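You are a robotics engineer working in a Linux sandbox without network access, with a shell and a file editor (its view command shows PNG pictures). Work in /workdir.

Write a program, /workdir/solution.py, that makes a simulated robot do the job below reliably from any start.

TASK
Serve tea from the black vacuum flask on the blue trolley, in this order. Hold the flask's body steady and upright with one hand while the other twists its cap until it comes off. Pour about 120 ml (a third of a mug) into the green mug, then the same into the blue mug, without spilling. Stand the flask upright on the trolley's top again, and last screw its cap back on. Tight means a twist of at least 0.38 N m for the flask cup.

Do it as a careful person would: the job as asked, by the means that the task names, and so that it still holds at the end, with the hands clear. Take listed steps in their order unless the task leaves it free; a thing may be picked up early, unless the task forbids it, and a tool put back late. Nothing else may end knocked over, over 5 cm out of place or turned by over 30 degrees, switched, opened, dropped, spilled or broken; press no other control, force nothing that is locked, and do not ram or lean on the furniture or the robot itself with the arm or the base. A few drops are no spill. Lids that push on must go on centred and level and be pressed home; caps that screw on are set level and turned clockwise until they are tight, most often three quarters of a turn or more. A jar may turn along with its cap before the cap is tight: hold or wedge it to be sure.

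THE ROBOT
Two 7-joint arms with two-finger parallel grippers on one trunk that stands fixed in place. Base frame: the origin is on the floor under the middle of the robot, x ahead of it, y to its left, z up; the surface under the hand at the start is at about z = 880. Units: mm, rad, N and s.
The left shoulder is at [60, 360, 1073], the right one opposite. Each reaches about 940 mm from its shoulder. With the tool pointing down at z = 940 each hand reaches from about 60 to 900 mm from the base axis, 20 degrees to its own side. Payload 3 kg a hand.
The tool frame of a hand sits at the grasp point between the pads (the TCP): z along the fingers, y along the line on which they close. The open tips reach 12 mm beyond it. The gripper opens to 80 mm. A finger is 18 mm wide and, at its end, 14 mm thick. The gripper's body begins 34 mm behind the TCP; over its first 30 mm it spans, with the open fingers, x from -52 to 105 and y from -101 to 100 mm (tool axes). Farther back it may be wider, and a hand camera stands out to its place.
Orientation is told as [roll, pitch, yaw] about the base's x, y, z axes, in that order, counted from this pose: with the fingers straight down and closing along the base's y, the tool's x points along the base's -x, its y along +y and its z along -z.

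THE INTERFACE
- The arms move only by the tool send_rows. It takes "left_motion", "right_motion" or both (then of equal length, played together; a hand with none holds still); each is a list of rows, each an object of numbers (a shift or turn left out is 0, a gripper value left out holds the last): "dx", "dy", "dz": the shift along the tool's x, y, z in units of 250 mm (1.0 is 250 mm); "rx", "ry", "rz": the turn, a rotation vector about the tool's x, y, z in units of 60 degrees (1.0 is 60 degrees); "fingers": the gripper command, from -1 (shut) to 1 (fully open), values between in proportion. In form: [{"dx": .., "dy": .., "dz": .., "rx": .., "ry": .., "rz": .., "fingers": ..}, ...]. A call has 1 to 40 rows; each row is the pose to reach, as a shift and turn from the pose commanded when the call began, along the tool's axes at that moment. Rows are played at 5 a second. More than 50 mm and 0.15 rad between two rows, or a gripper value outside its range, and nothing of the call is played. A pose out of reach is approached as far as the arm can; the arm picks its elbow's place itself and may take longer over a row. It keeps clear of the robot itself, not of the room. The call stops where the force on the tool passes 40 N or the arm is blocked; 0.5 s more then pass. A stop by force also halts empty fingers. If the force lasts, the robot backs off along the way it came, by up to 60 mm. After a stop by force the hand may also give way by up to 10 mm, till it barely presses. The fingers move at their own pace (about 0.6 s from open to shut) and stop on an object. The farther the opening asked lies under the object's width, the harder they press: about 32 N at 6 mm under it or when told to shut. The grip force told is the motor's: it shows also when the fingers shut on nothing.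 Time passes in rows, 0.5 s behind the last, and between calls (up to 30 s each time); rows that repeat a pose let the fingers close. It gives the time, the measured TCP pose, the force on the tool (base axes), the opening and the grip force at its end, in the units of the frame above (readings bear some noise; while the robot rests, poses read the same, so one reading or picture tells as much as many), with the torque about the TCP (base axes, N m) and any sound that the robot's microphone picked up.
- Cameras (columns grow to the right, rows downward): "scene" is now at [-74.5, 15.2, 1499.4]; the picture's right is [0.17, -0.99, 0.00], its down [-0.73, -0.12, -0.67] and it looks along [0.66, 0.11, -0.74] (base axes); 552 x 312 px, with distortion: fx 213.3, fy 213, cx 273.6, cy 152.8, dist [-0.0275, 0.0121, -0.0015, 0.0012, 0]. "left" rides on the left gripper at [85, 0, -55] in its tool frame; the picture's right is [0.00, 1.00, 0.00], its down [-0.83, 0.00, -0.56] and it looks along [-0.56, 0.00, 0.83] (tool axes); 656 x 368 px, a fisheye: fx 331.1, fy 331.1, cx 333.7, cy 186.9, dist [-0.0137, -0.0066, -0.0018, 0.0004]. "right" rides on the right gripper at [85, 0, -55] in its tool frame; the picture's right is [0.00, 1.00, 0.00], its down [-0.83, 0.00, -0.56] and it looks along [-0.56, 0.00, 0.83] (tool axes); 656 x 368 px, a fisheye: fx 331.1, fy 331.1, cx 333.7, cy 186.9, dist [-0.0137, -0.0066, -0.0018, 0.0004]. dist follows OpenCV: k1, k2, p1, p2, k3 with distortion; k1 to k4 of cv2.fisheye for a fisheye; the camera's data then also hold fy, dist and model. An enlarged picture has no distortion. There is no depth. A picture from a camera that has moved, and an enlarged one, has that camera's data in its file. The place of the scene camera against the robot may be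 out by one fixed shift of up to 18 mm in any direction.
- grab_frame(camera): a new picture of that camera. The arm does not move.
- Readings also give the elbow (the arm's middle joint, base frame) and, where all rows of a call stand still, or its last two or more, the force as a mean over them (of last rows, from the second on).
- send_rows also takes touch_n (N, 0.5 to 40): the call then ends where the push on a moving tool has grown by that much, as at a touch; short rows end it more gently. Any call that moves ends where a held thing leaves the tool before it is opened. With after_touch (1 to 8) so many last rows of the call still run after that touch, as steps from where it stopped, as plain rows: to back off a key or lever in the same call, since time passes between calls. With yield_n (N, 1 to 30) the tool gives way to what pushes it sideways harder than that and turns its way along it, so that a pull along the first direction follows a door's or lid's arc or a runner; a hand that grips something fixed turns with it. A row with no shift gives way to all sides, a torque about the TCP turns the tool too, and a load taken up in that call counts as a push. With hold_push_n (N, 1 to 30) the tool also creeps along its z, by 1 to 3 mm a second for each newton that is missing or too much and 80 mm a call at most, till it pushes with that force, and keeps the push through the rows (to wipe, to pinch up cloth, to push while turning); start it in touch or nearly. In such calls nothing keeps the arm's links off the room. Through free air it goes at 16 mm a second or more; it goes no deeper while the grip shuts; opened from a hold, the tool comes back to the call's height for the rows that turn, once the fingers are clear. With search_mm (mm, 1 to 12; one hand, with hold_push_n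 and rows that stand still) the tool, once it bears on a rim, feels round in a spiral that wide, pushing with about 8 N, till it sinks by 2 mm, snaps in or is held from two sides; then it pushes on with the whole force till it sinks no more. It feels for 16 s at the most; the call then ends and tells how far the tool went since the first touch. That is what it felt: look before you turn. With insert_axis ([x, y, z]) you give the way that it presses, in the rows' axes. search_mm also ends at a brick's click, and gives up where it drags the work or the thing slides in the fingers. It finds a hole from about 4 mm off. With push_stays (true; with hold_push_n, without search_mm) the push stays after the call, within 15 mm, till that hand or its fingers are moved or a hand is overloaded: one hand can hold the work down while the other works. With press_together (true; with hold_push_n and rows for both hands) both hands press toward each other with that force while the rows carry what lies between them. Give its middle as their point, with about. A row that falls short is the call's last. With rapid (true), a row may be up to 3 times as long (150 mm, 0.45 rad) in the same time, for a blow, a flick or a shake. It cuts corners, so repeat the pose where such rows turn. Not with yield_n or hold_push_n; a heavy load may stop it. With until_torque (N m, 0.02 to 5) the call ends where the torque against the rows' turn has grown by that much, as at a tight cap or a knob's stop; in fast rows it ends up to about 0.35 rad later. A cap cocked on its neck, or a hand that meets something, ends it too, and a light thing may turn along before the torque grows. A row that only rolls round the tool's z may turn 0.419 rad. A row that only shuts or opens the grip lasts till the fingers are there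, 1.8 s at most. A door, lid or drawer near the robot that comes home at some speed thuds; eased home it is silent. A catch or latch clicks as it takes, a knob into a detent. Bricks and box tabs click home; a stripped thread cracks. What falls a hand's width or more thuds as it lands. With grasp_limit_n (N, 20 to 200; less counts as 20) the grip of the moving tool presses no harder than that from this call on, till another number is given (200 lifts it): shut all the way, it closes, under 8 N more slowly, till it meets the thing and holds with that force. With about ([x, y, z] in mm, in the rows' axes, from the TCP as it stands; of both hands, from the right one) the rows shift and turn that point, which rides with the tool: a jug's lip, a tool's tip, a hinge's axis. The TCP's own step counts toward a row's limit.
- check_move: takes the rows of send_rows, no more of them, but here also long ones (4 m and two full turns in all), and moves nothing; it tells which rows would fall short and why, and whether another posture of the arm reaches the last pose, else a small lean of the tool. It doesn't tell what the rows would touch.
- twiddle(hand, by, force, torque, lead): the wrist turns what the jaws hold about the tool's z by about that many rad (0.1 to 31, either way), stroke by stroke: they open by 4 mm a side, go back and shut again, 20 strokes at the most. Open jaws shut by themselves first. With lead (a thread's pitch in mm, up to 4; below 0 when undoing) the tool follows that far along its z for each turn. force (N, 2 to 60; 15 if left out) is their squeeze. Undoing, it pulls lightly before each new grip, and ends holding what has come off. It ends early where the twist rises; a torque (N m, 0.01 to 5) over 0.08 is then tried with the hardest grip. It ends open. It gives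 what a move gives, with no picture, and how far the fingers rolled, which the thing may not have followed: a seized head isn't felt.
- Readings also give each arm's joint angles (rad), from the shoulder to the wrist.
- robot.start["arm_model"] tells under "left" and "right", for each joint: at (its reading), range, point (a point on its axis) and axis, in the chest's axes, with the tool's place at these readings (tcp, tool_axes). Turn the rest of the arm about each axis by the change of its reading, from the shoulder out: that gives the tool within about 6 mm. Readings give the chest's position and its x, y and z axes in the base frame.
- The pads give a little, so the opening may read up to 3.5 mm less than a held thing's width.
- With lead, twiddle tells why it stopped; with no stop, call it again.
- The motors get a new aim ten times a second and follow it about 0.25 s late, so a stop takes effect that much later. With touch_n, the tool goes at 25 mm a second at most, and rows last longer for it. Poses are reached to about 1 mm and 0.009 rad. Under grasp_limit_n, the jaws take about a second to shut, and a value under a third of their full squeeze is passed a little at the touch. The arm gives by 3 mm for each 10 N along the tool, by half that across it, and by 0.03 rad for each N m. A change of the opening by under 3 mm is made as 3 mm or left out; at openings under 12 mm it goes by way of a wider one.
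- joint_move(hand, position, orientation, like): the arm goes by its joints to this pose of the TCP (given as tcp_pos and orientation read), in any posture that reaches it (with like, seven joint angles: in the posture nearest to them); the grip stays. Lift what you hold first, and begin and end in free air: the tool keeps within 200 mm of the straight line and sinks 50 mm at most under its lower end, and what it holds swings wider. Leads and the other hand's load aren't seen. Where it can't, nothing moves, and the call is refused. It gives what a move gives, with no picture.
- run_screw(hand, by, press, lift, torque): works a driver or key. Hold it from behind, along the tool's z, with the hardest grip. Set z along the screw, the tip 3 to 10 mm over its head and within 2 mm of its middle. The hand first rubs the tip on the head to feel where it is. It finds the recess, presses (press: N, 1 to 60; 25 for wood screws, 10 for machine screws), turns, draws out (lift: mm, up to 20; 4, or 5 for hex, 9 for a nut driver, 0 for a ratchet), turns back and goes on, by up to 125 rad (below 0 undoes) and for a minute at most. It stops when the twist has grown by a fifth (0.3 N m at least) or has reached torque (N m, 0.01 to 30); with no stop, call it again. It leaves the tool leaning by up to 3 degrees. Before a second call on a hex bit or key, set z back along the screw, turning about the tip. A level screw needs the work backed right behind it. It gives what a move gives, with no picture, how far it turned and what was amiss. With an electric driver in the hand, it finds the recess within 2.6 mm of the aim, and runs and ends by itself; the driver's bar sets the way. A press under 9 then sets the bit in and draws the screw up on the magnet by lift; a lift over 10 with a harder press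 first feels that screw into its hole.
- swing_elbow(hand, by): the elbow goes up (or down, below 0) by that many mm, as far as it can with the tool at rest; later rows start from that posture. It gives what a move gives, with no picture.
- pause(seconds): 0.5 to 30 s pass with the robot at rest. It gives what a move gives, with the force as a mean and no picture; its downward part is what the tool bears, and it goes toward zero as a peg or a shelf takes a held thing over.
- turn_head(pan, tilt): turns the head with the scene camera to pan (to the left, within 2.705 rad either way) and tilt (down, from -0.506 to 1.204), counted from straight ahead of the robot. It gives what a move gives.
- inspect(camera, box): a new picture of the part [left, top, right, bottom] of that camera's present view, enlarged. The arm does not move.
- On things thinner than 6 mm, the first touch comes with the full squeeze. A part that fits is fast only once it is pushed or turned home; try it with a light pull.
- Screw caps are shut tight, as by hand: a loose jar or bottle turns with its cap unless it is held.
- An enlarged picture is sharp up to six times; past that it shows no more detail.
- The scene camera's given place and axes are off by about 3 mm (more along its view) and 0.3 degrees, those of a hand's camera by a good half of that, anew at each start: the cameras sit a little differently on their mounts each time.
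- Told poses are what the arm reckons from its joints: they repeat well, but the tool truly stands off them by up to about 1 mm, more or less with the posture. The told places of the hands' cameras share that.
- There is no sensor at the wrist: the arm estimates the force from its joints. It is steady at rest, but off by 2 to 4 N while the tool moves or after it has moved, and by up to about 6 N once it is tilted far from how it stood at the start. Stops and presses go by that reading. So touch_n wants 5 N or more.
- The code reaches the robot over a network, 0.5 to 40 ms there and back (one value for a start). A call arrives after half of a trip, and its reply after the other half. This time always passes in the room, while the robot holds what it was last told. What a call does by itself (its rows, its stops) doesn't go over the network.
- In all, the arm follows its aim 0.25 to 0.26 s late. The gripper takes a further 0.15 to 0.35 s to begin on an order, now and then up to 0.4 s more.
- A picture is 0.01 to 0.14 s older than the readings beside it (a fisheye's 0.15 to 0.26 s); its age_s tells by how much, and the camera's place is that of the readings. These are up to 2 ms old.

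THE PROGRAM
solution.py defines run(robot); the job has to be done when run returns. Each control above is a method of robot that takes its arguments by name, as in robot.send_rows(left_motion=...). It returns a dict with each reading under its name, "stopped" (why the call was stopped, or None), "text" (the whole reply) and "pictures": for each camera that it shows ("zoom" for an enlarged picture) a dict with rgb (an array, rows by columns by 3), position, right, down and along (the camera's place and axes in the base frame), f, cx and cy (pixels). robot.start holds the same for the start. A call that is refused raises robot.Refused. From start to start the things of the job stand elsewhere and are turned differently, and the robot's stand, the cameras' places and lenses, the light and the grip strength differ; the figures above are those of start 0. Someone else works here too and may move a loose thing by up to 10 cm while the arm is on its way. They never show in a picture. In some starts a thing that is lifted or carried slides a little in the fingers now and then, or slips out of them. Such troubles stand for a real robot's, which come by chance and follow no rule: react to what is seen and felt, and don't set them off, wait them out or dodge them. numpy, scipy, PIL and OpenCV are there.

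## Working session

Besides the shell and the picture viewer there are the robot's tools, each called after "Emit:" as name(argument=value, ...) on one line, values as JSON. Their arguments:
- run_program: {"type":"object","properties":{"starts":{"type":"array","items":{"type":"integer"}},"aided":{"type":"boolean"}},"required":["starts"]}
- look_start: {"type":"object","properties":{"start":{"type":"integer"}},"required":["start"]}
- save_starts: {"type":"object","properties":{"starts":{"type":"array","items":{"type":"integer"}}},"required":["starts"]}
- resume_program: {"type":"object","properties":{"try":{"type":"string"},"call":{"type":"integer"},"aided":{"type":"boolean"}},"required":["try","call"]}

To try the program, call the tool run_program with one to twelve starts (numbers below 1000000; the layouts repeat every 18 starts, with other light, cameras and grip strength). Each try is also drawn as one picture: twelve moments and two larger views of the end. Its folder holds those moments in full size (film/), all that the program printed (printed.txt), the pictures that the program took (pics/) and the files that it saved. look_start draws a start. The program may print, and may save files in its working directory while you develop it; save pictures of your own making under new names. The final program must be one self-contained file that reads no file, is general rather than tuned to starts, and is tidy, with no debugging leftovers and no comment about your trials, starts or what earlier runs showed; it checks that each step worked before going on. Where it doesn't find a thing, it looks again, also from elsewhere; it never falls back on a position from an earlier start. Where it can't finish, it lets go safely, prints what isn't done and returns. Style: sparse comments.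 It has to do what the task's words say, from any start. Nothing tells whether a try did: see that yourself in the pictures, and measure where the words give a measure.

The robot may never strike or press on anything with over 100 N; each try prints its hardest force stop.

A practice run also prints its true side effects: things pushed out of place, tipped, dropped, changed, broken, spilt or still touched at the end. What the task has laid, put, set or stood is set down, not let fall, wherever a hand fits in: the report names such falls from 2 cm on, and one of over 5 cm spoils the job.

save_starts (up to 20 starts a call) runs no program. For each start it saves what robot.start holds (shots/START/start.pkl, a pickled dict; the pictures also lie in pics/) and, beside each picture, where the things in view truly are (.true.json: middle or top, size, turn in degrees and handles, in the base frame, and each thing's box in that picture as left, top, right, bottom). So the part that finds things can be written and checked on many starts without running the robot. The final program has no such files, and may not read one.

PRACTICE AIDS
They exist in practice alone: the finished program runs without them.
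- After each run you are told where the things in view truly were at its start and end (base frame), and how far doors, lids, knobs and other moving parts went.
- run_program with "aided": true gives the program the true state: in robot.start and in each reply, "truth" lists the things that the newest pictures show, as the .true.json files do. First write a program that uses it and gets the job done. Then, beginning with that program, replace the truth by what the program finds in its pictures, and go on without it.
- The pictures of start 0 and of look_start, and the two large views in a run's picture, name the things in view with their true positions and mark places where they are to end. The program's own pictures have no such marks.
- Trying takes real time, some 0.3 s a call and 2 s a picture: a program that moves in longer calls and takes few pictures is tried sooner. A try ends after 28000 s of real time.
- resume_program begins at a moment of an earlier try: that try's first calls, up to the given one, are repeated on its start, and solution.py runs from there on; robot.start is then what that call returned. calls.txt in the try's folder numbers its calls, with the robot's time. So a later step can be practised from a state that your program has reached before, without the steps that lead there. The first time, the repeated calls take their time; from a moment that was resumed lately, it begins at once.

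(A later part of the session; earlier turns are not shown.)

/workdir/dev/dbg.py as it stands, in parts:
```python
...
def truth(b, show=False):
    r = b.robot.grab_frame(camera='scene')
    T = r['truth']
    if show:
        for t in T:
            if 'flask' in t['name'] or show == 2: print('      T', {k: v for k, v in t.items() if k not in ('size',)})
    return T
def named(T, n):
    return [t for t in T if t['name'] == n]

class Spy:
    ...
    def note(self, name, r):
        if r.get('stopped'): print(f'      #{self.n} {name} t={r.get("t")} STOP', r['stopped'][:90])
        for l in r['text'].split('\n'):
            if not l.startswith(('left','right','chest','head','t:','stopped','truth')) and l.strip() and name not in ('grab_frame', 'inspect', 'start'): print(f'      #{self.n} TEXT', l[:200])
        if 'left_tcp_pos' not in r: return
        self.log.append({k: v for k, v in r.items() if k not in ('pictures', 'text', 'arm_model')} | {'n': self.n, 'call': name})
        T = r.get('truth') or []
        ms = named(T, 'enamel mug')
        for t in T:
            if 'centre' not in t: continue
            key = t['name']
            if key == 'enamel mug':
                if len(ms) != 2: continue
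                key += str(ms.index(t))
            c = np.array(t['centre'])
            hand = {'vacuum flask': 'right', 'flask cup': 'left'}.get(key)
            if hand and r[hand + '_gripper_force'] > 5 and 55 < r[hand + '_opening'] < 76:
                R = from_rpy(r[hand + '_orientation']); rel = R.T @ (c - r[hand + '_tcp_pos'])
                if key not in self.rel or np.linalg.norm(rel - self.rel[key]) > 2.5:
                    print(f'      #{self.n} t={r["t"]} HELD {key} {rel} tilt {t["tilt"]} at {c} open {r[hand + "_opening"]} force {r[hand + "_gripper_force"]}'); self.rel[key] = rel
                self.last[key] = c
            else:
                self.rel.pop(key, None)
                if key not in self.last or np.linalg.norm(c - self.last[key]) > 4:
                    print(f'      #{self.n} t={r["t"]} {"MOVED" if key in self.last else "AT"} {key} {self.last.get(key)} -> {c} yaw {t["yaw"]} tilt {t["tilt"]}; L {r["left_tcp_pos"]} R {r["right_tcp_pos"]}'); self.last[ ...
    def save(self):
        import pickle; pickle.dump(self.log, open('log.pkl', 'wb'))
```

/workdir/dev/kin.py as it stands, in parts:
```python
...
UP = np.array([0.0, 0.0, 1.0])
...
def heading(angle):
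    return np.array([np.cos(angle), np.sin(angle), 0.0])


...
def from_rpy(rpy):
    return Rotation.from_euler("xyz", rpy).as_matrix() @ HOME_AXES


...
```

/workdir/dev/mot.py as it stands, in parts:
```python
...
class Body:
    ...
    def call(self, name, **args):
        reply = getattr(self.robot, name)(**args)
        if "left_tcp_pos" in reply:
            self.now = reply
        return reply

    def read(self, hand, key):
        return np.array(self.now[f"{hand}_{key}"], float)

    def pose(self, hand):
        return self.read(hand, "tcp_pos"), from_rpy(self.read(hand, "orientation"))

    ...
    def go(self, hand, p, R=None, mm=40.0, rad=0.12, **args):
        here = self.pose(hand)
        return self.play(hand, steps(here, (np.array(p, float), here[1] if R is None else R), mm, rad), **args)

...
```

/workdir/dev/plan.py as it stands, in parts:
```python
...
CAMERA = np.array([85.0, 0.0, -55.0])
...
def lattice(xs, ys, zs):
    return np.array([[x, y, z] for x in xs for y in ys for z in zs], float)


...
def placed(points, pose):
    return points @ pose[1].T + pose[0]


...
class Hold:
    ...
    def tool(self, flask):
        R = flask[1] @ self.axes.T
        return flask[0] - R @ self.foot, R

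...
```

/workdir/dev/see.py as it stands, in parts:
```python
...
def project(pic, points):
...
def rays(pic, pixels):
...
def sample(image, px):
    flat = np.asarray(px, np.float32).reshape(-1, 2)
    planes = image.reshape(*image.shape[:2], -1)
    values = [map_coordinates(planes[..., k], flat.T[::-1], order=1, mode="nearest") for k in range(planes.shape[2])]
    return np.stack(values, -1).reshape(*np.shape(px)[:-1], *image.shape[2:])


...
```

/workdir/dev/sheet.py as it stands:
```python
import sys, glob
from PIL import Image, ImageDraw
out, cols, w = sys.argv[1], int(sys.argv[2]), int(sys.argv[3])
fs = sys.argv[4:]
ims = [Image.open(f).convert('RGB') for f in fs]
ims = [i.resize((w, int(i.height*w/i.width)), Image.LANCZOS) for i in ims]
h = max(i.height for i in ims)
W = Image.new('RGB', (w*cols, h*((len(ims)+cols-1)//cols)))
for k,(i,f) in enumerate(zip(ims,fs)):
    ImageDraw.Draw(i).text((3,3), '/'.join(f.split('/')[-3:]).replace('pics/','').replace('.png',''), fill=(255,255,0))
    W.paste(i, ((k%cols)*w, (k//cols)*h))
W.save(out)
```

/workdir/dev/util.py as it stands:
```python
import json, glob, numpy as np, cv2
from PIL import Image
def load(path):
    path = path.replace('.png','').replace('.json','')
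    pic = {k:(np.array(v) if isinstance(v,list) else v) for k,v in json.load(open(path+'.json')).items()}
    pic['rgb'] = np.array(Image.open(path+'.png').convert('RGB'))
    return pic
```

View /workdir/pics/s2.png

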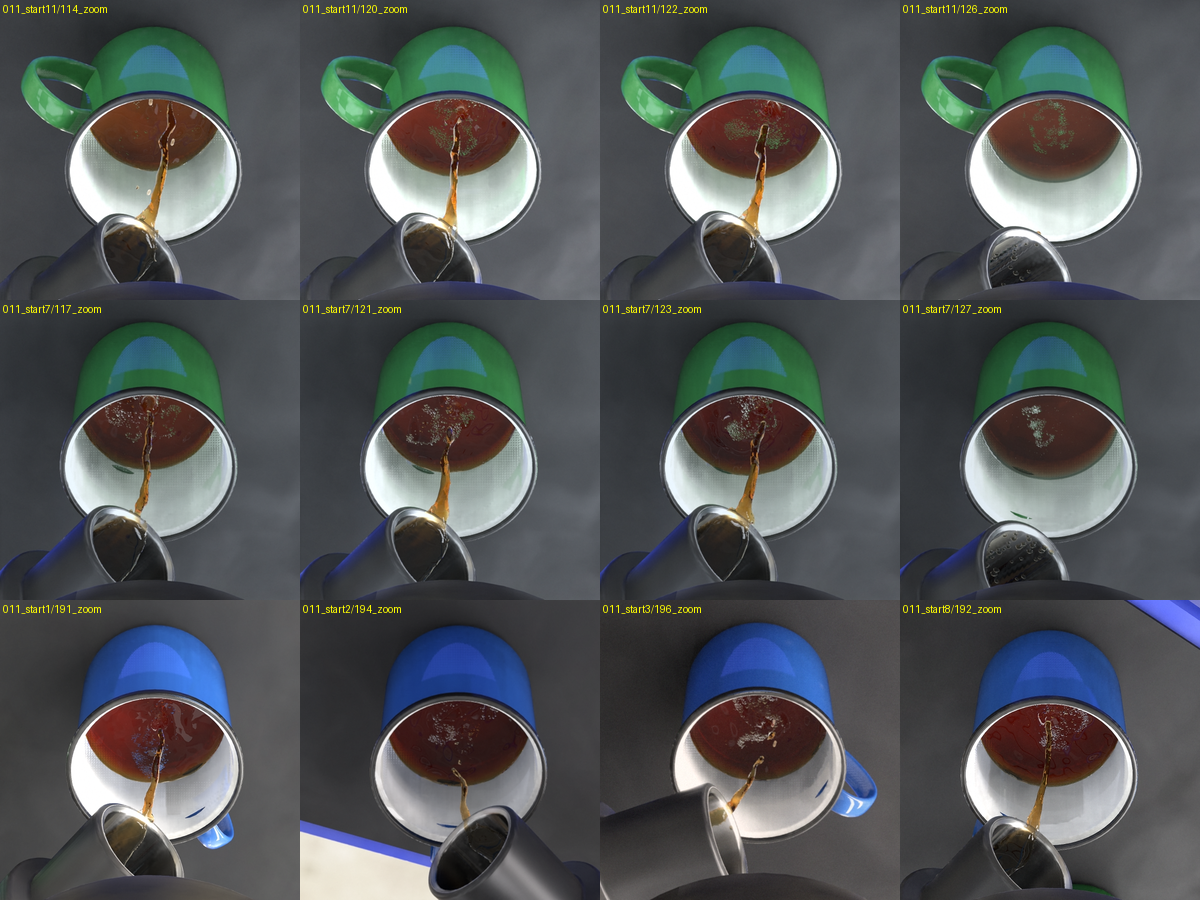

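```bash
cd /workdir; for s in 1 2 3 4 5 6 7 8 9 11 12; do echo "== $s: $(grep -E '^torque|^\[\(' runs/011_start$s/printed.txt | head -6 | sed "s/vacuum flask/F/g; s/flask cup/C/g; s/torque//; s/['(),]//g" | tr '\n' '|')"; python3 - <<E
import re
L=[l for l in open('runs/011_start$s/printed.txt') if l.startswith(('   t ','FINAL'))]
on=False; out=[]
for l in L:
    if l.startswith('FINAL'): out.append('=%.0f'%float(l.split()[2])); on=False; continue
    w=l.split(); v=float(w[5])
    if v>0 and not on: out.append('onset cmd %s true %s:'%(w[3],w[10])); on=True
    if on: out.append('%.0f'%v)
print('     ',' '.join(out))
E
done; python3 dev/sheet.py pics/s3.png 2 656 shots/{1,8}/pics/000_{left,right}.png; ls runs/011_start8/pics | grep -E "(left|right).png" | tr '\n' ' '
```

```text
== 1:  -0.19 0.08 72.2 43.1| -0.67 0.76 [F 36.0 C 39.0]| -0.49 0.71 [F 36.0 C 45.0]| -0.44 0.5 [F 35.0 C 52.0]|[F 35.0 C -97.0]|[F 35.0 C 131.0]|
      onset cmd 83.0 true [83]: 1 14 38 55 64 72 88 90 100 111 =124 onset cmd 87.9 true [88]: 12 25 30 48 61 69 77 84 98 102 108 114 =128
== 2:  0.26 0.02 70.7 30.7| -0.72 0.47 [F -28.0 C -26.0]| -0.58 0.41 [F -27.0 C -20.0]| -0.58 0.33 [F -28.0 C -14.0]|[F -29.0 C -163.0]|[F -28.0 C 65.0]|
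      onset cmd 88.0 true [82]: 1 12 35 47 55 68 72 83 98 110 =122 onset cmd 87.3 true [87]: 1 10 33 47 58 60 74 83 92 102 103 108 110 114 =128
== 3:  0.09 -0.26 72.0 37.0| -0.57 0.32 [F -140.0 C -137.0]| -0.63 0.29 [F -140.0 C -131.0]| -0.38 0.12 [F -141.0 C -124.0]|[F -141.0 C 86.0]|[F -141.0 C -46.0]|
      onset cmd 82.0 true [82]: 1 14 25 42 53 60 71 86 98 100 106 110 118 =131 onset cmd 87.8 true [88]: 1 21 36 46 58 67 71 88 97 102 108 113 =125
== 4:  0.0 -0.51 72.0 41.1| -0.65 0.61 [F 30.0 C 33.0]| -0.53 0.41 [F 30.0 C 39.0]| -0.45 0.31 [F 29.0 C 45.0]|[F 28.0 C -104.0]|[F 28.0 C 124.0]|
      onset cmd 83.0 true [83]: 1 25 41 54 64 76 82 90 97 104 106 112 =126
== 5:  -0.15 -0.23 72.1 33.2| -0.8 0.62 [F 64.0 C 68.0]| -0.7 0.57 [F 64.0 C 74.0]| -0.41 0.41 [F 64.0 C 80.0]|[F 63.0 C -69.0]|[F 63.0 C 159.0]|
      
== 6:  -0.06 -0.27 71.6 28.6| -0.76 0.58 [F -77.0 C -74.0]| -0.6 0.37 [F -77.0 C -68.0]| -0.37 0.42 [F -78.0 C -61.0]|[F -78.0 C 149.0]|[F -78.0 C 17.0]|
      onset cmd 94.0 true [82]: 1 12 34 40 54 64 79 89 96 92 103 117 =126
== 7:  0.2 -0.05 72.1 34.5| -0.53 0.58 [F -142.0 C -139.0]| -0.38 0.54 [F -143.0 C -133.0]| -0.18 0.4 [F -143.0 C -127.0]|[F -144.0 C 84.0]|[F -144.0 C -47.0]|
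      onset cmd 83.0 true [82]: 1 11 25 46 58 67 71 298 =107
== 8:  0.11 -0.04 70.7 27.5| -0.54 0.66 [F 124.0 C 128.0]| -0.3 0.45 [F 124.0 C 134.0]| -0.33 0.32 [F 124.0 C 141.0]|[F 123.0 C -9.0]|[F 123.0 C -140.0]|
      onset cmd 83.0 true [83]: 1 15 36 47 57 69 81 88 97 105 104 110 =122 onset cmd 87.2 true [87]: 1 18 26 36 49 57 70 77 89 97 104 110 =120
== 9:  0.43 1.14 71.6 31.8| -0.37 1.84 [F 26.0 C 30.0]| -0.37 1.76 [F 26.0 C 36.0]| -0.28 1.55 [F 26.0 C 42.0]|[F 25.0 C -107.0]|[F 25.0 C 120.0]|
      
== 11:  -0.13 -0.3 72.4 38.6| -0.95 0.48 [F -71.0 C -67.0]| -0.74 0.37 [F -71.0 C -61.0]| -0.48 0.24 [F -72.0 C -55.0]|[F -72.0 C 155.0]|[F -73.0 C 24.0]|
      onset cmd 84.0 true [83]: 1 16 40 48 61 71 301 =102 onset cmd 86.4 true [86]: 1 15 35 43 53 69 78 84 94 104 105 112 =126
== 12:  0.1 -0.34 70.8 38.4| -0.58 0.13 [F -105.0 C -102.0]| -0.56 0.2 [F -105.0 C -96.0]| -0.27 0.02 [F -106.0 C -90.0]|[F -107.0 C 121.0]|[F -107.0 C -11.0]|
      onset cmd 85.0 true [83]: 3 21 50 63 64 79 92 100 104 114 =125 onset cmd 88.6 true [88]: 3 27 41 57 68 77 78 83 105 =117
000_left.png 000_right.png 008_left.png 013_right.png 016_right.png 020_right.png 023_right.png 027_left.png 052_left.png 057_left.png 059_right.png 067_right.png 068_left.png 141_left.png 143_right.png 151_right.png 152_left.png 203_right.png 205_right.png 212_right.png 217_left.png 
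```

View /workdir/pics/s3.png

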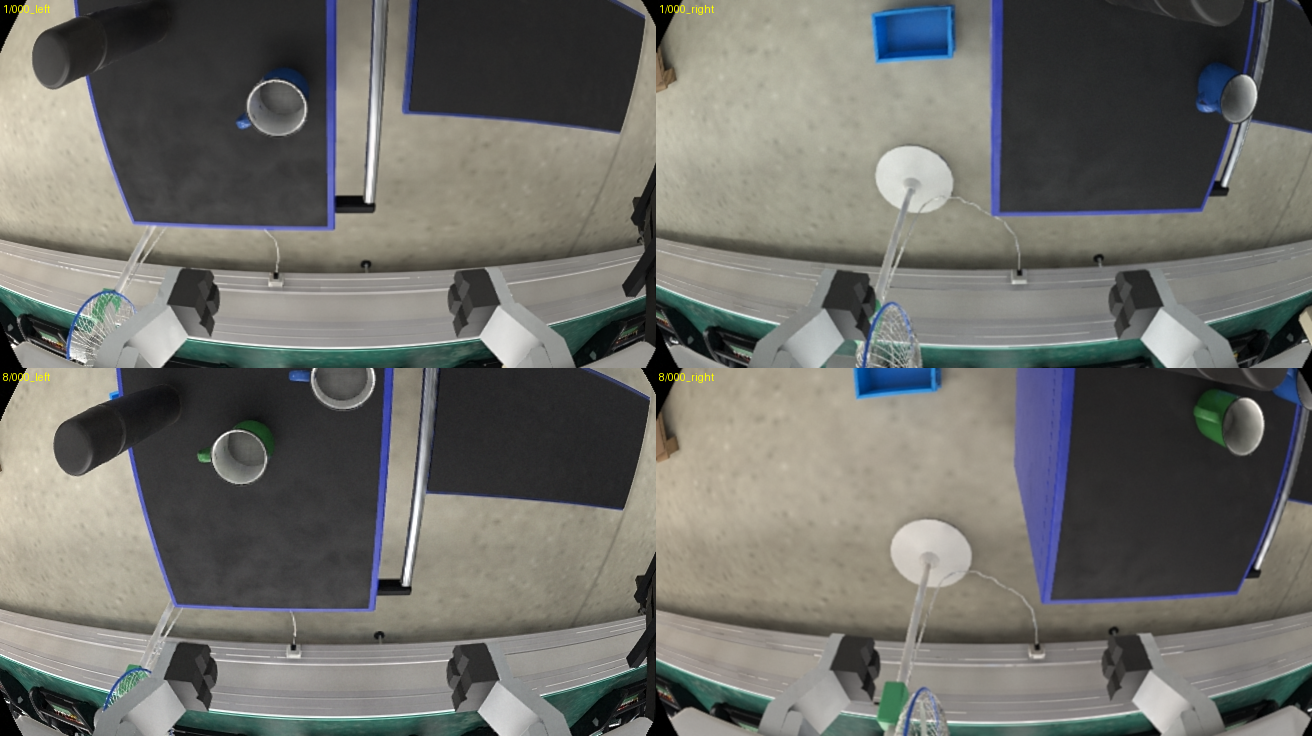

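```bash
cd /workdir; python3 - <<'E'
from PIL import Image, ImageDraw
import glob
fs=['shots/1/pics/000_left.png','shots/8/pics/000_right.png','shots/5/pics/000_left.png','runs/011_start8/pics/008_left.png','runs/011_start8/pics/027_left.png','runs/011_start8/pics/013_right.png']
W=Image.new('RGB',(1260,960))
for i,f in enumerate(fs):
    im=Image.open(f).convert('RGB').crop((110,248,250,368)).resize((420,360),Image.BICUBIC)
    d=ImageDraw.Draw(im)
    W.paste(im,((i%3)*420,(i//3)*360))
im=Image.open(fs[0]).convert('RGB').crop((60,248,600,368)).resize((1080,240),Image.BICUBIC); W.paste(im,(0,720))
W.save('pics/s4.png')
E
```

```text
(no output)
```

View /workdir/pics/s4.png

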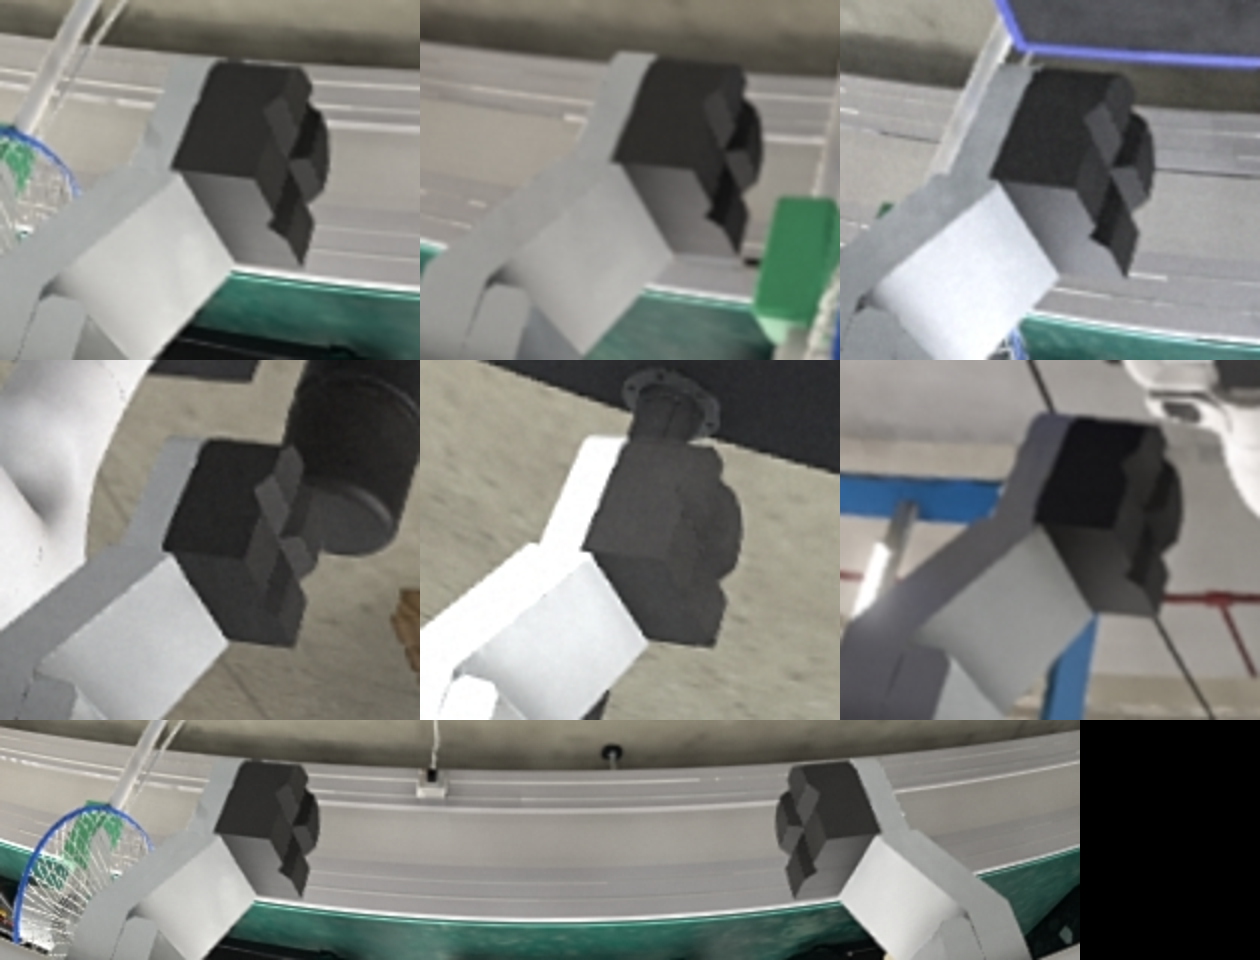

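```bash
cd /workdir/dev; cat > t7.py <<'E'
from util import *
import pickle
for f in ('kin','mot','plan','see','see2'): exec(open(f+'.py').read())
np.set_printoptions(precision=2, suppress=True, linewidth=200)
def pad_edges(half, y0, z0):
    s = np.linspace(0.12, 0.88, 10)[:, None]
    corner = np.array([9.0, half + y0, z0])
    one = np.stack([corner + s*[0, 0, 12 - z0], corner + s[::-1]*[-18, 0, 0]])
    return np.concatenate([one, one[:, ::-1]*[1, -1, 1]])
def mount_error(pic, tool, half, y0, z0):
    grey = np.sqrt(cv2.GaussianBlur(pic['rgb'].astype(np.float32).mean(2), (0, 0), 1.0) + 5)
    gy, gx = np.gradient(grey); g = np.dstack([gx, gy])
    edges = pad_edges(half, y0, z0)
    best = np.zeros(3)
    for span, step in ((7, 0.5), (0.6, 0.1)):
        a = np.arange(-span, span + 0.01, step)
        shifts = best + lattice(a, a, a)
        px = project(pic, placed(edges - shifts[:, None, None], tool))
        t = px[..., -1, :] - px[..., 0, :]; t /= np.linalg.norm(t, axis=-1, keepdims=True)
        G = sample(g, px).mean(-2)
        across = (G[..., 0]*t[..., 1] - G[..., 1]*t[..., 0])
        score = np.sqrt(np.maximum(-across*SG, 0))
        k = score.sum(1).argmax(); best = shifts[k]
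    return best, score[k]
SG = 1
if __name__ == '__main__':
    s = pickle.load(open('../shots/1/start.pkl', 'rb')); b = Body(type('R', (), {'start': s}))
    pic = s['pictures']['left']; tool = b.pose('left')
    d = rays(pic, [[167.5, 304.5], [187.5, 337.5], [183.5, 268], [495.5, 305]]) @ tool[1]; e = (pic['position'] - tool[0]) @ tool[1]
    print(e, e + d*((np.array([9, -9, 9, 9]) - e[0])/d[:, 0])[:, None])
    for k in range(0, 18, 4):
        s = pickle.load(open(f'../shots/{k}/start.pkl', 'rb')); b = Body(type('R', (), {'start': s}))
        for h in ('left', 'right'):
            pic = s['pictures'][h]; tool = b.pose(h); print(k, (pic['position'] - tool[0]) @ tool[1], pic['along'] @ tool[1], pic['f'], pic['cx'], pic['cy'], s[h+'_opening'])
E
python3 t7.py
```

```text
[ 84.5   -0.32 -54.1 ] [[  9.   -48.97  -4.48]
 [ -9.   -48.55  -5.12]
 [  9.   -48.46  10.47]
 [  9.    46.68  -4.39]]
0 [ 85.3   0.6 -53.9] [-0.56 -0.    0.83] 331.1 333.7 186.9 80.1
0 [ 84.8    0.09 -54.5 ] [-0.56 -0.    0.83] 331.1 333.7 186.9 80.1
4 [ 84.4   -0.02 -54.1 ] [-0.56  0.    0.83] 331.1 333.7 186.9 80.1
4 [ 85.01  -0.4  -54.23] [-0.56  0.    0.83] 331.1 333.7 186.9 80.1
8 [ 84.4  -0.7 -53.8] [-0.56  0.    0.83] 331.1 333.7 186.9 80.0
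8 [ 84.99  -0.4  -54.67] [-0.56  0.    0.83] 331.1 333.7 186.9 80.0
12 [ 84.2   0.3 -53.5] [-0.56 -0.    0.83] 331.1 333.7 186.9 80.0
12 [ 85.     0.07 -54.6 ] [-0.56 -0.    0.83] 331.1 333.7 186.9 80.0
16 [ 84.4  -1.4 -53.7] [-0.56 -0.    0.83] 331.1 333.7 186.9 79.9
16 [ 85.2   0.2 -54.8] [-0.56 -0.    0.83] 331.1 333.7 186.9 79.9
```

```bash
cd /workdir/dev; cat > t8.py <<'E'
from t7 import *
import t7, glob, re
def run_pics(run, cam):
    """pictures of a run with the reply that came with them"""
    L = pickle.load(open(run + '/log.pkl', 'rb'))
    out = []
    for f in sorted(glob.glob(f'{run}/pics/*_{cam}.png')):
        pic = load(f)
        best = None
        for r in L:
            tool = np.array(r[cam + '_tcp_pos']), from_rpy(r[cam + '_orientation'])
            if r['call'] not in ('grab_frame', 'start'): continue
            e = np.linalg.norm((pic['position'] - tool[0]) @ tool[1] - CAMERA) + 100*np.linalg.norm(pic['along'] @ tool[1] - [-0.5615, 0, 0.8275])
            dt = abs(r['t'] - pic.get('time_s', pic.get('t', r['t'])))
            if best is None or e + dt < best[0]: best = e + dt, r, tool
        out.append((f, pic, best[1], best[2]))
    return out
if __name__ == '__main__':
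    print(json.load(open('../runs/011_start8/pics/013_right.json')))
    for cam in ('left', 'right'):
        for f, pic, r, tool in run_pics('../runs/011_start8', cam):
            print(f[-14:], r['n'], (pic['position'] - tool[0]) @ tool[1], r[cam + '_opening'])
E
python3 t8.py
```

```text
{'position': [454.0, -383.6, 922.7], 'right': [-0.9957, -0.0923, 0.0062], 'down': [0.0571, -0.5618, 0.8253], 'along': [-0.0727, 0.8221, 0.5647], 'f': 331.1, 'cx': 333.7, 'cy': 186.9, 'fy': 331.1, 'dist': [-0.0137, -0.0066, -0.0018, 0.0004], 'model': 'fisheye', 'age_s': 0.247}
s/000_left.png 0 [ 84.4  -0.7 -53.8] 80.0
s/008_left.png 0 [-132.8  107.5  -39.4] 80.0
s/027_left.png 0 [ -46.1 -255.2   78.5] 80.0
s/052_left.png 0 [  65.  -364.7  114.7] 80.0
s/057_left.png 0 [-132.   107.2  -38. ] 80.0
s/068_left.png 0 [-19.7  52.4 116.7] 80.0
s/141_left.png 0 [-132.4  107.5  -39. ] 80.0
s/152_left.png 0 [151.  178.8 117.8] 80.0
s/217_left.png 0 [  13.8 -277.7   34.9] 80.0
/000_right.png 0 [ 84.99  -0.4  -54.67] 80.0
/013_right.png 0 [114.39 -27.1  344.97] 80.0
/016_right.png 0 [118.09  33.5  345.76] 80.0
/020_right.png 0 [122.79  82.   344.36] 80.0
/023_right.png 0 [128.79 138.4  345.14] 80.0
/059_right.png 0 [128.49 138.1  345.24] 80.0
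/067_right.png 0 [114.07 148.2  286.77] 80.0
/143_right.png 0 [135.26 100.6  329.03] 80.0
/151_right.png 0 [160.14 279.9  271.68] 80.0
/203_right.png 0 [170.26 224.7  327.76] 80.0
/205_right.png 0 [127.56 129.5  328.15] 80.0
/212_right.png 0 [128.29 138.2  344.74] 80.0
```

```bash
cd /workdir/dev; sed -i "/if r\['call'\] not in/d" t8.py; python3 t8.py | tail -22; head -30 ../runs/011_start8/calls.txt | tr '\n' '|'
```

```text
{'position': [454.0, -383.6, 922.7], 'right': [-0.9957, -0.0923, 0.0062], 'down': [0.0571, -0.5618, 0.8253], 'along': [-0.0727, 0.8221, 0.5647], 'f': 331.1, 'cx': 333.7, 'cy': 186.9, 'fy': 331.1, 'dist': [-0.0137, -0.0066, -0.0018, 0.0004], 'model': 'fisheye', 'age_s': 0.247}
s/000_left.png 4 [ 84.39  -0.6  -53.97] 80.0
s/008_left.png 15 [ 84.79   0.54 -54.15] 80.0
s/027_left.png 22 [ 85.19   0.89 -54.23] 80.0
s/052_left.png 44 [ 85.77  -0.68 -54.  ] 71.3
s/057_left.png 48 [ 84.48   0.33 -54.09] 70.7
s/068_left.png 56 [ 84.58   0.04 -54.35] 70.7
s/141_left.png 48 [ 84.76   0.73 -55.09] 70.7
s/152_left.png 134 [ 84.65  -0.18 -53.84] 70.7
s/217_left.png 196 [ 85.38   0.65 -53.93] 70.7
/000_right.png 0 [ 84.99  -0.4  -54.67] 80.0
/013_right.png 10 [ 85.03   0.26 -55.09] 80.0
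/016_right.png 13 [ 85.27  -0.26 -55.14] 80.0
/020_right.png 16 [ 85.28   0.07 -55.23] 80.0
/023_right.png 25 [ 85.17  -0.01 -55.06] 71.6
/059_right.png 43 [ 85.03   0.02 -55.23] 71.6
/067_right.png 56 [ 85.18  -0.13 -54.94] 71.0
/143_right.png 125 [ 85.21  -0.13 -55.21] 71.0
/151_right.png 133 [ 85.26   0.15 -54.96] 71.0
/203_right.png 182 [ 85.44   0.24 -55.3 ] 71.0
/205_right.png 185 [ 85.67   0.03 -55.26] 71.0
/212_right.png 46 [ 84.84  -0.01 -55.02] 71.6
1 1.2 s turn_head|2 1.2 s grab_frame|3 1.2 s inspect|4 2.1 s send_rows|5 5.4 s send_rows|6 6.4 s pause|7 6.4 s grab_frame|8 10.3 s joint_move|9 12.6 s send_rows|10 13.6 s pause|11 13.6 s grab_frame|12 14.7 s send_rows|13 15.7 s pause|14 15.7 s grab_frame|15 16.6 s send_rows|16 17.6 s pause|17 17.6 s grab_frame|18 19.5 s send_rows|19 20.8 s send_rows|20 20.9 s grab_frame|21 24.0 s send_rows|22 25.0 s pause|23 25.0 s grab_frame|24 25.9 s send_rows|25 27.6 s send_rows|26 29.6 s send_rows|27 30.5 s send_rows|28 30.5 s grab_frame|29 31.4 s send_rows|30 31.4 s grab_frame|
```

```bash
cd /workdir/dev; cat > t9.py <<'E'
from t8 import *
from multiprocessing import Pool
def one(a):
    k, h = a
    s = pickle.load(open(f'../shots/{k}/start.pkl', 'rb')); b = Body(type('R', (), {'start': s}))
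    pic = dict(s['pictures'][h]); tool = b.pose(h); pic['position'] = placed(CAMERA, tool)
    return mount_error(pic, tool, s[h + '_opening']/2, Y0, Z0)
Y0, Z0 = 7.8, -4.7
if __name__ == '__main__':
    for sg in (1, -1):
        t7.SG = sg; print(sg, one((1, 'left')))
    t7.SG = max((1, -1), key=lambda g: (setattr(t7, 'SG', g), one((1, 'left'))[1].sum())[1])
    t0 = time.time(); one((1, 'left')); print(time.time() - t0, t7.SG)
    A = [(k, h) for k in range(18) for h in ('left', 'right')]
    res = Pool(4).map(one, A)
    for k in range(18): print(k, *res[2*k], '|', *res[2*k+1])
    D = np.array([r[0] for r in res]); print(D.mean(0), D.std(0))
E
python3 t9.py; nproc
```

```text
1 (array([-2.1,  0.2,  0.7]), array([1.2 , 1.3 , 1.24, 1.2 ]))
-1 (array([ 6.2, -7. , -7.2]), array([0.23, 0.  , 0.4 , 0.89]))
0.21281814575195312 1
0 [-1.   1.2 -0.3] [1.13 1.25 1.13 1.  ] | [-4.2 -0.3  3. ] [1.15 1.2  1.13 1.16]
1 [-2.1  0.2  0.7] [1.2  1.3  1.24 1.2 ] | [-3.6 -0.8  2.6] [1.16 1.27 1.14 1.14]
2 [-2.5 -2.1  2.4] [1.13 1.26 1.21 1.1 ] | [-1.8 -0.3  2.3] [1.12 1.21 1.15 1.15]
3 [-3.5 -0.6  0.3] [1.08 1.21 1.13 1.1 ] | [-1.4 -0.4  0.4] [1.09 1.17 1.09 1.11]
4 [-0.3  0.7  2.3] [1.11 1.17 1.18 1.16] | [-2.2 -0.   2.8] [1.21 1.29 1.23 1.3 ]
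5 [-4.1  0.8  3. ] [1.2  1.3  1.2  1.23] | [-0.2 -0.6  0.6] [1.18 1.27 1.16 1.14]
6 [-0.6 -1.1 -1.6] [1.13 1.2  1.15 1.13] | [-3.3  1.5  2.1] [1.15 1.23 1.16 1.11]
7 [-2.4  0.4  0.6] [1.2  1.33 1.16 1.16] | [-3.  -2.1  1.4] [1.15 1.26 1.14 1.18]
8 [-1.5  0.9  2.6] [1.21 1.22 1.26 1.1 ] | [-0.  -0.4 -2.6] [1.15 1.18 1.14 1.04]
9 [-0.8  2.1  0.4] [1.18 1.25 1.17 1.11] | [-0.1 -2.8  0.8] [1.11 1.16 1.08 1.06]
10 [-2.4  0.6  1.8] [1.13 1.27 1.17 0.97] | [-3.5  0.5  1.5] [1.14 1.21 1.14 1.11]
11 [-2.   1.1  1.6] [1.22 1.34 1.26 1.21] | [-2.7 -0.5  3.3] [1.15 1.21 1.09 1.04]
12 [-3.5 -0.7 -0.1] [1.16 1.24 1.13 1.18] | [-3.5 -0.3  2.9] [1.19 1.23 1.17 1.23]
13 [-3.5  0.8  3.1] [1.22 1.27 1.23 1.15] | [-2.4 -0.7 -0.8] [1.17 1.22 1.12 1.18]
14 [-3.1  1.1  0.8] [1.2  1.34 1.22 1.17] | [-4.4  1.1  4.8] [1.17 1.19 1.12 1.13]
15 [-1.9 -0.5  3.1] [1.12 1.21 1.14 1.14] | [-2.6  2.9  0.1] [1.11 1.2  1.11 1.12]
16 [-0.6 -0.  -0.5] [1.13 1.27 1.16 1.1 ] | [-2.8  0.2  2.7] [1.18 1.32 1.21 1.19]
17 [-2.4 -0.9 -0.6] [1.12 1.18 1.15 1.02] | [-1.2 -0.6  1.2] [1.06 1.16 1.07 1.05]
[-2.25  0.01  1.35] [1.23 1.13 1.56]
2
```

```bash
cd /workdir/dev; sed -n 48,53p ../runs/011_start6/calls.txt; cat > e10.py <<'E'

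def run(robot):
    b = Body(robot)
    def show(tag, r):
        t = named(r['truth'], 'vacuum flask')[0]; p, R = b.pose('right')
        print(tag, r['t'], p, R.T @ (np.array(t['centre']) - p), t.get('tilt'), r['right_opening'], r['right_gripper_force'], r.get('right_mean force', r['right_wrist_force']), [l for l in r['text'].split('\n') if 'heard' in l])
    truth(b)
    show('start', b.call('pause', seconds=0.5))
    p, R = b.pose('right')
    for k in range(1, 5): show('up', b.go('right', p + 5*k*UP, R))
    show('rest', b.call('pause', seconds=1))
    for k in range(1, 13): show('side', b.go('right', p + 20*UP + [-8*k, -2*k, 0], R))
    show('rest', b.call('pause', seconds=1))
E
cat kin.py mot.py plan.py see.py see2.py dbg.py e10.py > ../solution.py
```

```text
48 61.2 s pause
49 61.2 s grab_frame
50 61.2 s grab_frame
51 61.2 s grab_frame
52 64.6 s send_rows
53 65.6 s pause
```

Emit:
resume_program(try="011_start6", call=51, aided=true)

```text
start 6: the program ran to its end; ended at 77 s after 20 calls; force stops 0; side effects: hoist flask is still touched; hoist flask/cap is still touched; picture: runs/012_start6/film.png
truly, at the start (base frame, mm): vacuum flask middle [451.0, -213.0, 1002.0], turned -78.0 degrees; enamel mug middle [503.0, -80.0, 923.0], turned -81.0 degrees; enamel mug middle [655.0, -189.0, 923.0], turned -123.0 degrees; hoist trolley top top [600.0, -20.0, 883.0], turned 90.0 degrees; flask cup middle [451.0, -213.0, 1102.0], turned -78.0 degrees
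truly, at the end (base frame, mm): vacuum flask middle [354.0, -235.0, 1004.0], turned -79.0 degrees; enamel mug middle [503.0, -80.0, 923.0], turned -81.0 degrees; enamel mug middle [655.0, -189.0, 923.0], turned -123.0 degrees; hoist trolley top top [600.0, -20.0, 883.0], turned 90.0 degrees; flask cup middle [600.0, 147.0, 1331.0], turned -141.0 degrees
start 62.3 [ 450.5 -218.6 1008.4] [ 6.4  -0.52  5.6 ] 0 72.6 28.5 [-1.36, -0.98, 5.26] []
up 63.0 [ 450.4 -218.5 1011.8] [5.8  0.37 5.5 ] 0 72.6 27.7 [-1.6, -1.1, -3.8] []
up 63.7 [ 450.3 -218.4 1019.9] [5.9  0.28 5.4 ] 0 72.6 28.1 [-1.5, 0.8, -3.0] []
up 64.4 [ 450.7 -218.6 1023.1] [6.1  0.68 5.6 ] 0 72.6 28.0 [-1.0, 1.3, -4.0] []
up 65.1 [ 450.5 -218.6 1028.1] [ 6.1  -0.53  5.6 ] 0 72.6 27.6 [-2.1, 0.6, -4.9] []
rest 66.6 [ 450.5 -218.6 1028.2] [ 6.2  -0.53  5.6 ] 0 72.6 28.3 [-2.19, 0.6, -4.73] []
side 67.4 [ 442.4 -220.6 1028.4] [6.4  0.34 5.61] 0 72.6 28.2 [-2.7, -0.2, -3.8] []
side 68.6 [ 435.5 -222.9 1029.3] [27.3  -0.19  6.92] 1 72.4 28.2 [1.4, 1.2, 5.9] []
side 69.3 [ 427.1 -224.  1029.1] [27.1   0.31  6.99] 1 72.4 28.1 [6.9, 2.4, 6.9] []
side 70.0 [ 418.3 -226.5 1029.1] [27.1   0.29  6.51] 0 72.4 27.8 [1.2, 2.8, 6.2] []
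side 70.7 [ 411.6 -228.2 1029.2] [27.23 -0.2   7.11] 1 72.4 28.1 [6.7, 2.0, 11.9] []
side 71.4 [ 402.2 -230.7 1029. ] [26.98  0.11  6.78] 0 72.4 28.8 [6.7, 3.1, 10.8] []
side 72.1 [ 394.8 -232.9 1029.1] [27.1  -0.26  6.92] 1 72.4 27.7 [4.8, 1.7, 9.1] []
side 73.1 [ 387.5 -235.  1029.1] [26.12 -0.57  6.91] 2 72.4 28.2 [6.5, 2.4, 13.4] []
side 73.8 [ 378.7 -237.3 1029.4] [25.45 -0.87  7.2 ] 3 72.6 28.1 [9.5, 1.8, 15.7] []
side 74.5 [ 370.2 -237.9 1028.6] [24.6  -1.82  7.89] 3 72.9 27.8 [7.9, 2.4, 14.5] []
side 75.2 [ 363.3 -241.3 1028.1] [23.07 -2.59  8.41] 6 74.0 28.1 [11.6, 2.0, 15.6] []
side 75.9 [ 352.9 -242.6 1027.6] [23.55 -2.72  7.57] 4 74.0 27.9 [6.4, 1.6, 9.3] []
rest 77.4 [ 352.8 -242.7 1027.6] [23.57 -1.82  7.67] 4 74.0 27.9 [5.88, 0.7, 9.38] []
```

```bash
cd /workdir; head -8 runs/012_start6/printed.txt
```

```text
start 62.3 [ 450.5 -218.6 1008.4] [ 6.4  -0.52  5.6 ] 0 72.6 28.5 [-1.36, -0.98, 5.26] []
up 63.0 [ 450.4 -218.5 1011.8] [5.8  0.37 5.5 ] 0 72.6 27.7 [-1.6, -1.1, -3.8] []
up 63.7 [ 450.3 -218.4 1019.9] [5.9  0.28 5.4 ] 0 72.6 28.1 [-1.5, 0.8, -3.0] []
up 64.4 [ 450.7 -218.6 1023.1] [6.1  0.68 5.6 ] 0 72.6 28.0 [-1.0, 1.3, -4.0] []
up 65.1 [ 450.5 -218.6 1028.1] [ 6.1  -0.53  5.6 ] 0 72.6 27.6 [-2.1, 0.6, -4.9] []
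rest 66.6 [ 450.5 -218.6 1028.2] [ 6.2  -0.53  5.6 ] 0 72.6 28.3 [-2.19, 0.6, -4.73] []
side 67.4 [ 442.4 -220.6 1028.4] [6.4  0.34 5.61] 0 72.6 28.2 [-2.7, -0.2, -3.8] []
side 68.6 [ 435.5 -222.9 1029.3] [27.3  -0.19  6.92] 1 72.4 28.2 [1.4, 1.2, 5.9] []
```

```bash
cd /workdir; python3 dev/sheet.py pics/s1.png 3 440 $(for s in 1 2 3 4 5 6 7 8 9 10 11 12; do echo runs/011_start$s/pics/008_left.png; done); python3 dev/sheet.py pics/s2.png 4 330 $(for s in 1 2 3 4 5 6 7 8 9 10 11 12; do echo runs/011_start$s/pics/003_zoom.png; done)
```

```text
(no output)
```

View /workdir/pics/s1.png

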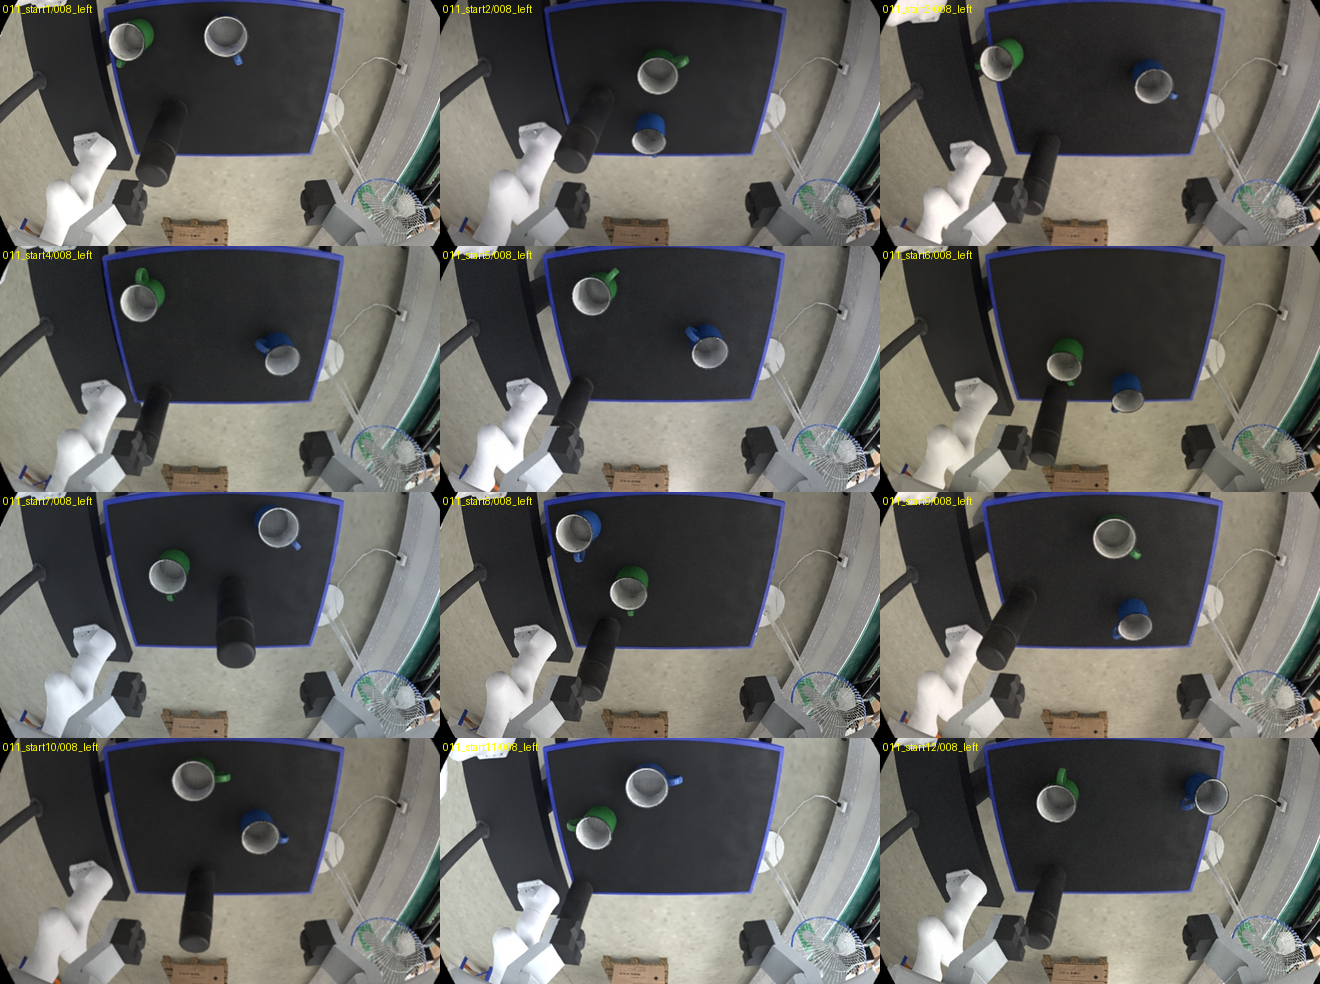

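View /workdir/pics/s2.png

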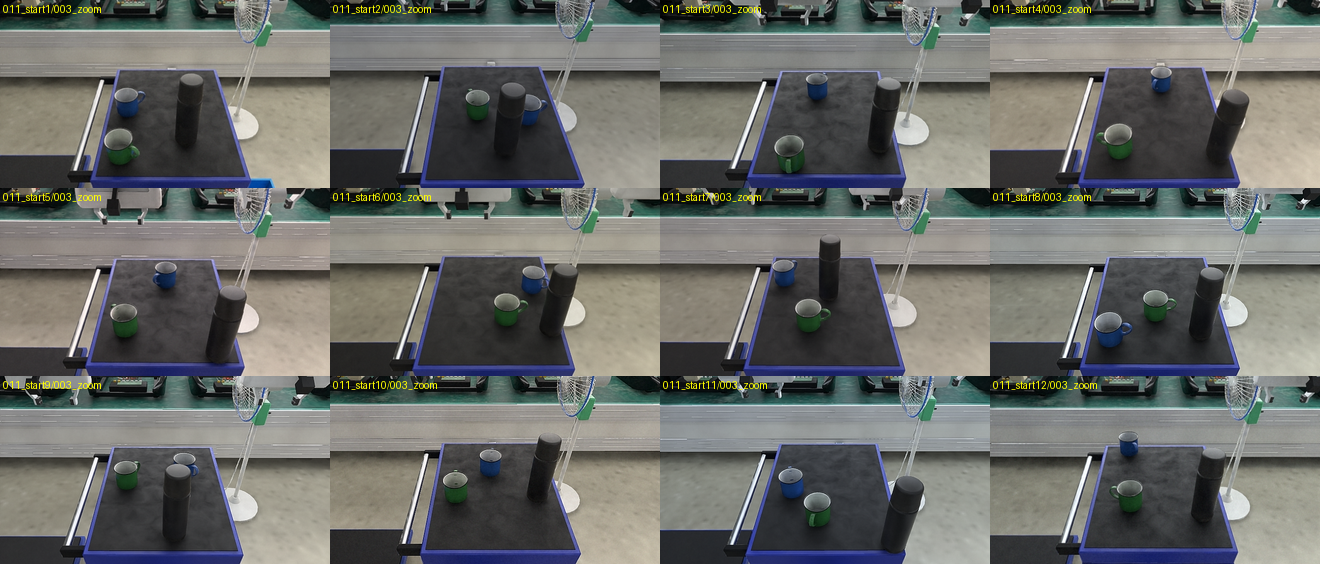

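```bash
cd /workdir/dev; cat > t10.py <<'E'
from t8 import *
from PIL import Image, ImageDraw
def true_of(k):
    T = pickle.load(open(f'../runs/011_start{k}/log.pkl', 'rb'))[0]['truth']
    n = lambda s: [t for t in T if t['name'] == s]
    return np.array(n('hoist trolley top')[0]['top'][:2]), np.array(n('vacuum flask')[0]['centre'][:2]), [np.array(m['centre'][:2]) - 16*heading(np.radians(m['yaw']))[:2] for m in n('enamel mug')]
if __name__ == '__main__':
    W = Image.new('RGB', (1320, 1120))
    for i, k in enumerate((11, 5)):
        c, f, ms = true_of(k)
        for j, name in enumerate(('008_left', '003_zoom')):
            pic = load(f'../runs/011_start{k}/pics/{name}')
            P = lattice(c[0] + np.arange(-330, 330), c[1] + np.arange(280, -280, -1), (883,)).reshape(660, 560, 3).transpose(1, 0, 2)
            im = Image.fromarray((255*(sample(pic['rgb'].astype(np.float32), project(pic, P))/255)**0.6).astype(np.uint8)); d = ImageDraw.Draw(im)
            d.rectangle([60, 70, 600, 490], outline='yellow'); x, y = f[0] - c[0] + 330, 280 - (f[1] - c[1]); d.ellipse([x-37, y-37, x+37, y+37], outline='red')
            W.paste(im, (660*j, 560*i))
    W.save('../pics/s1.png')
E
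python3 t10.py
```

```text
(no output)
```

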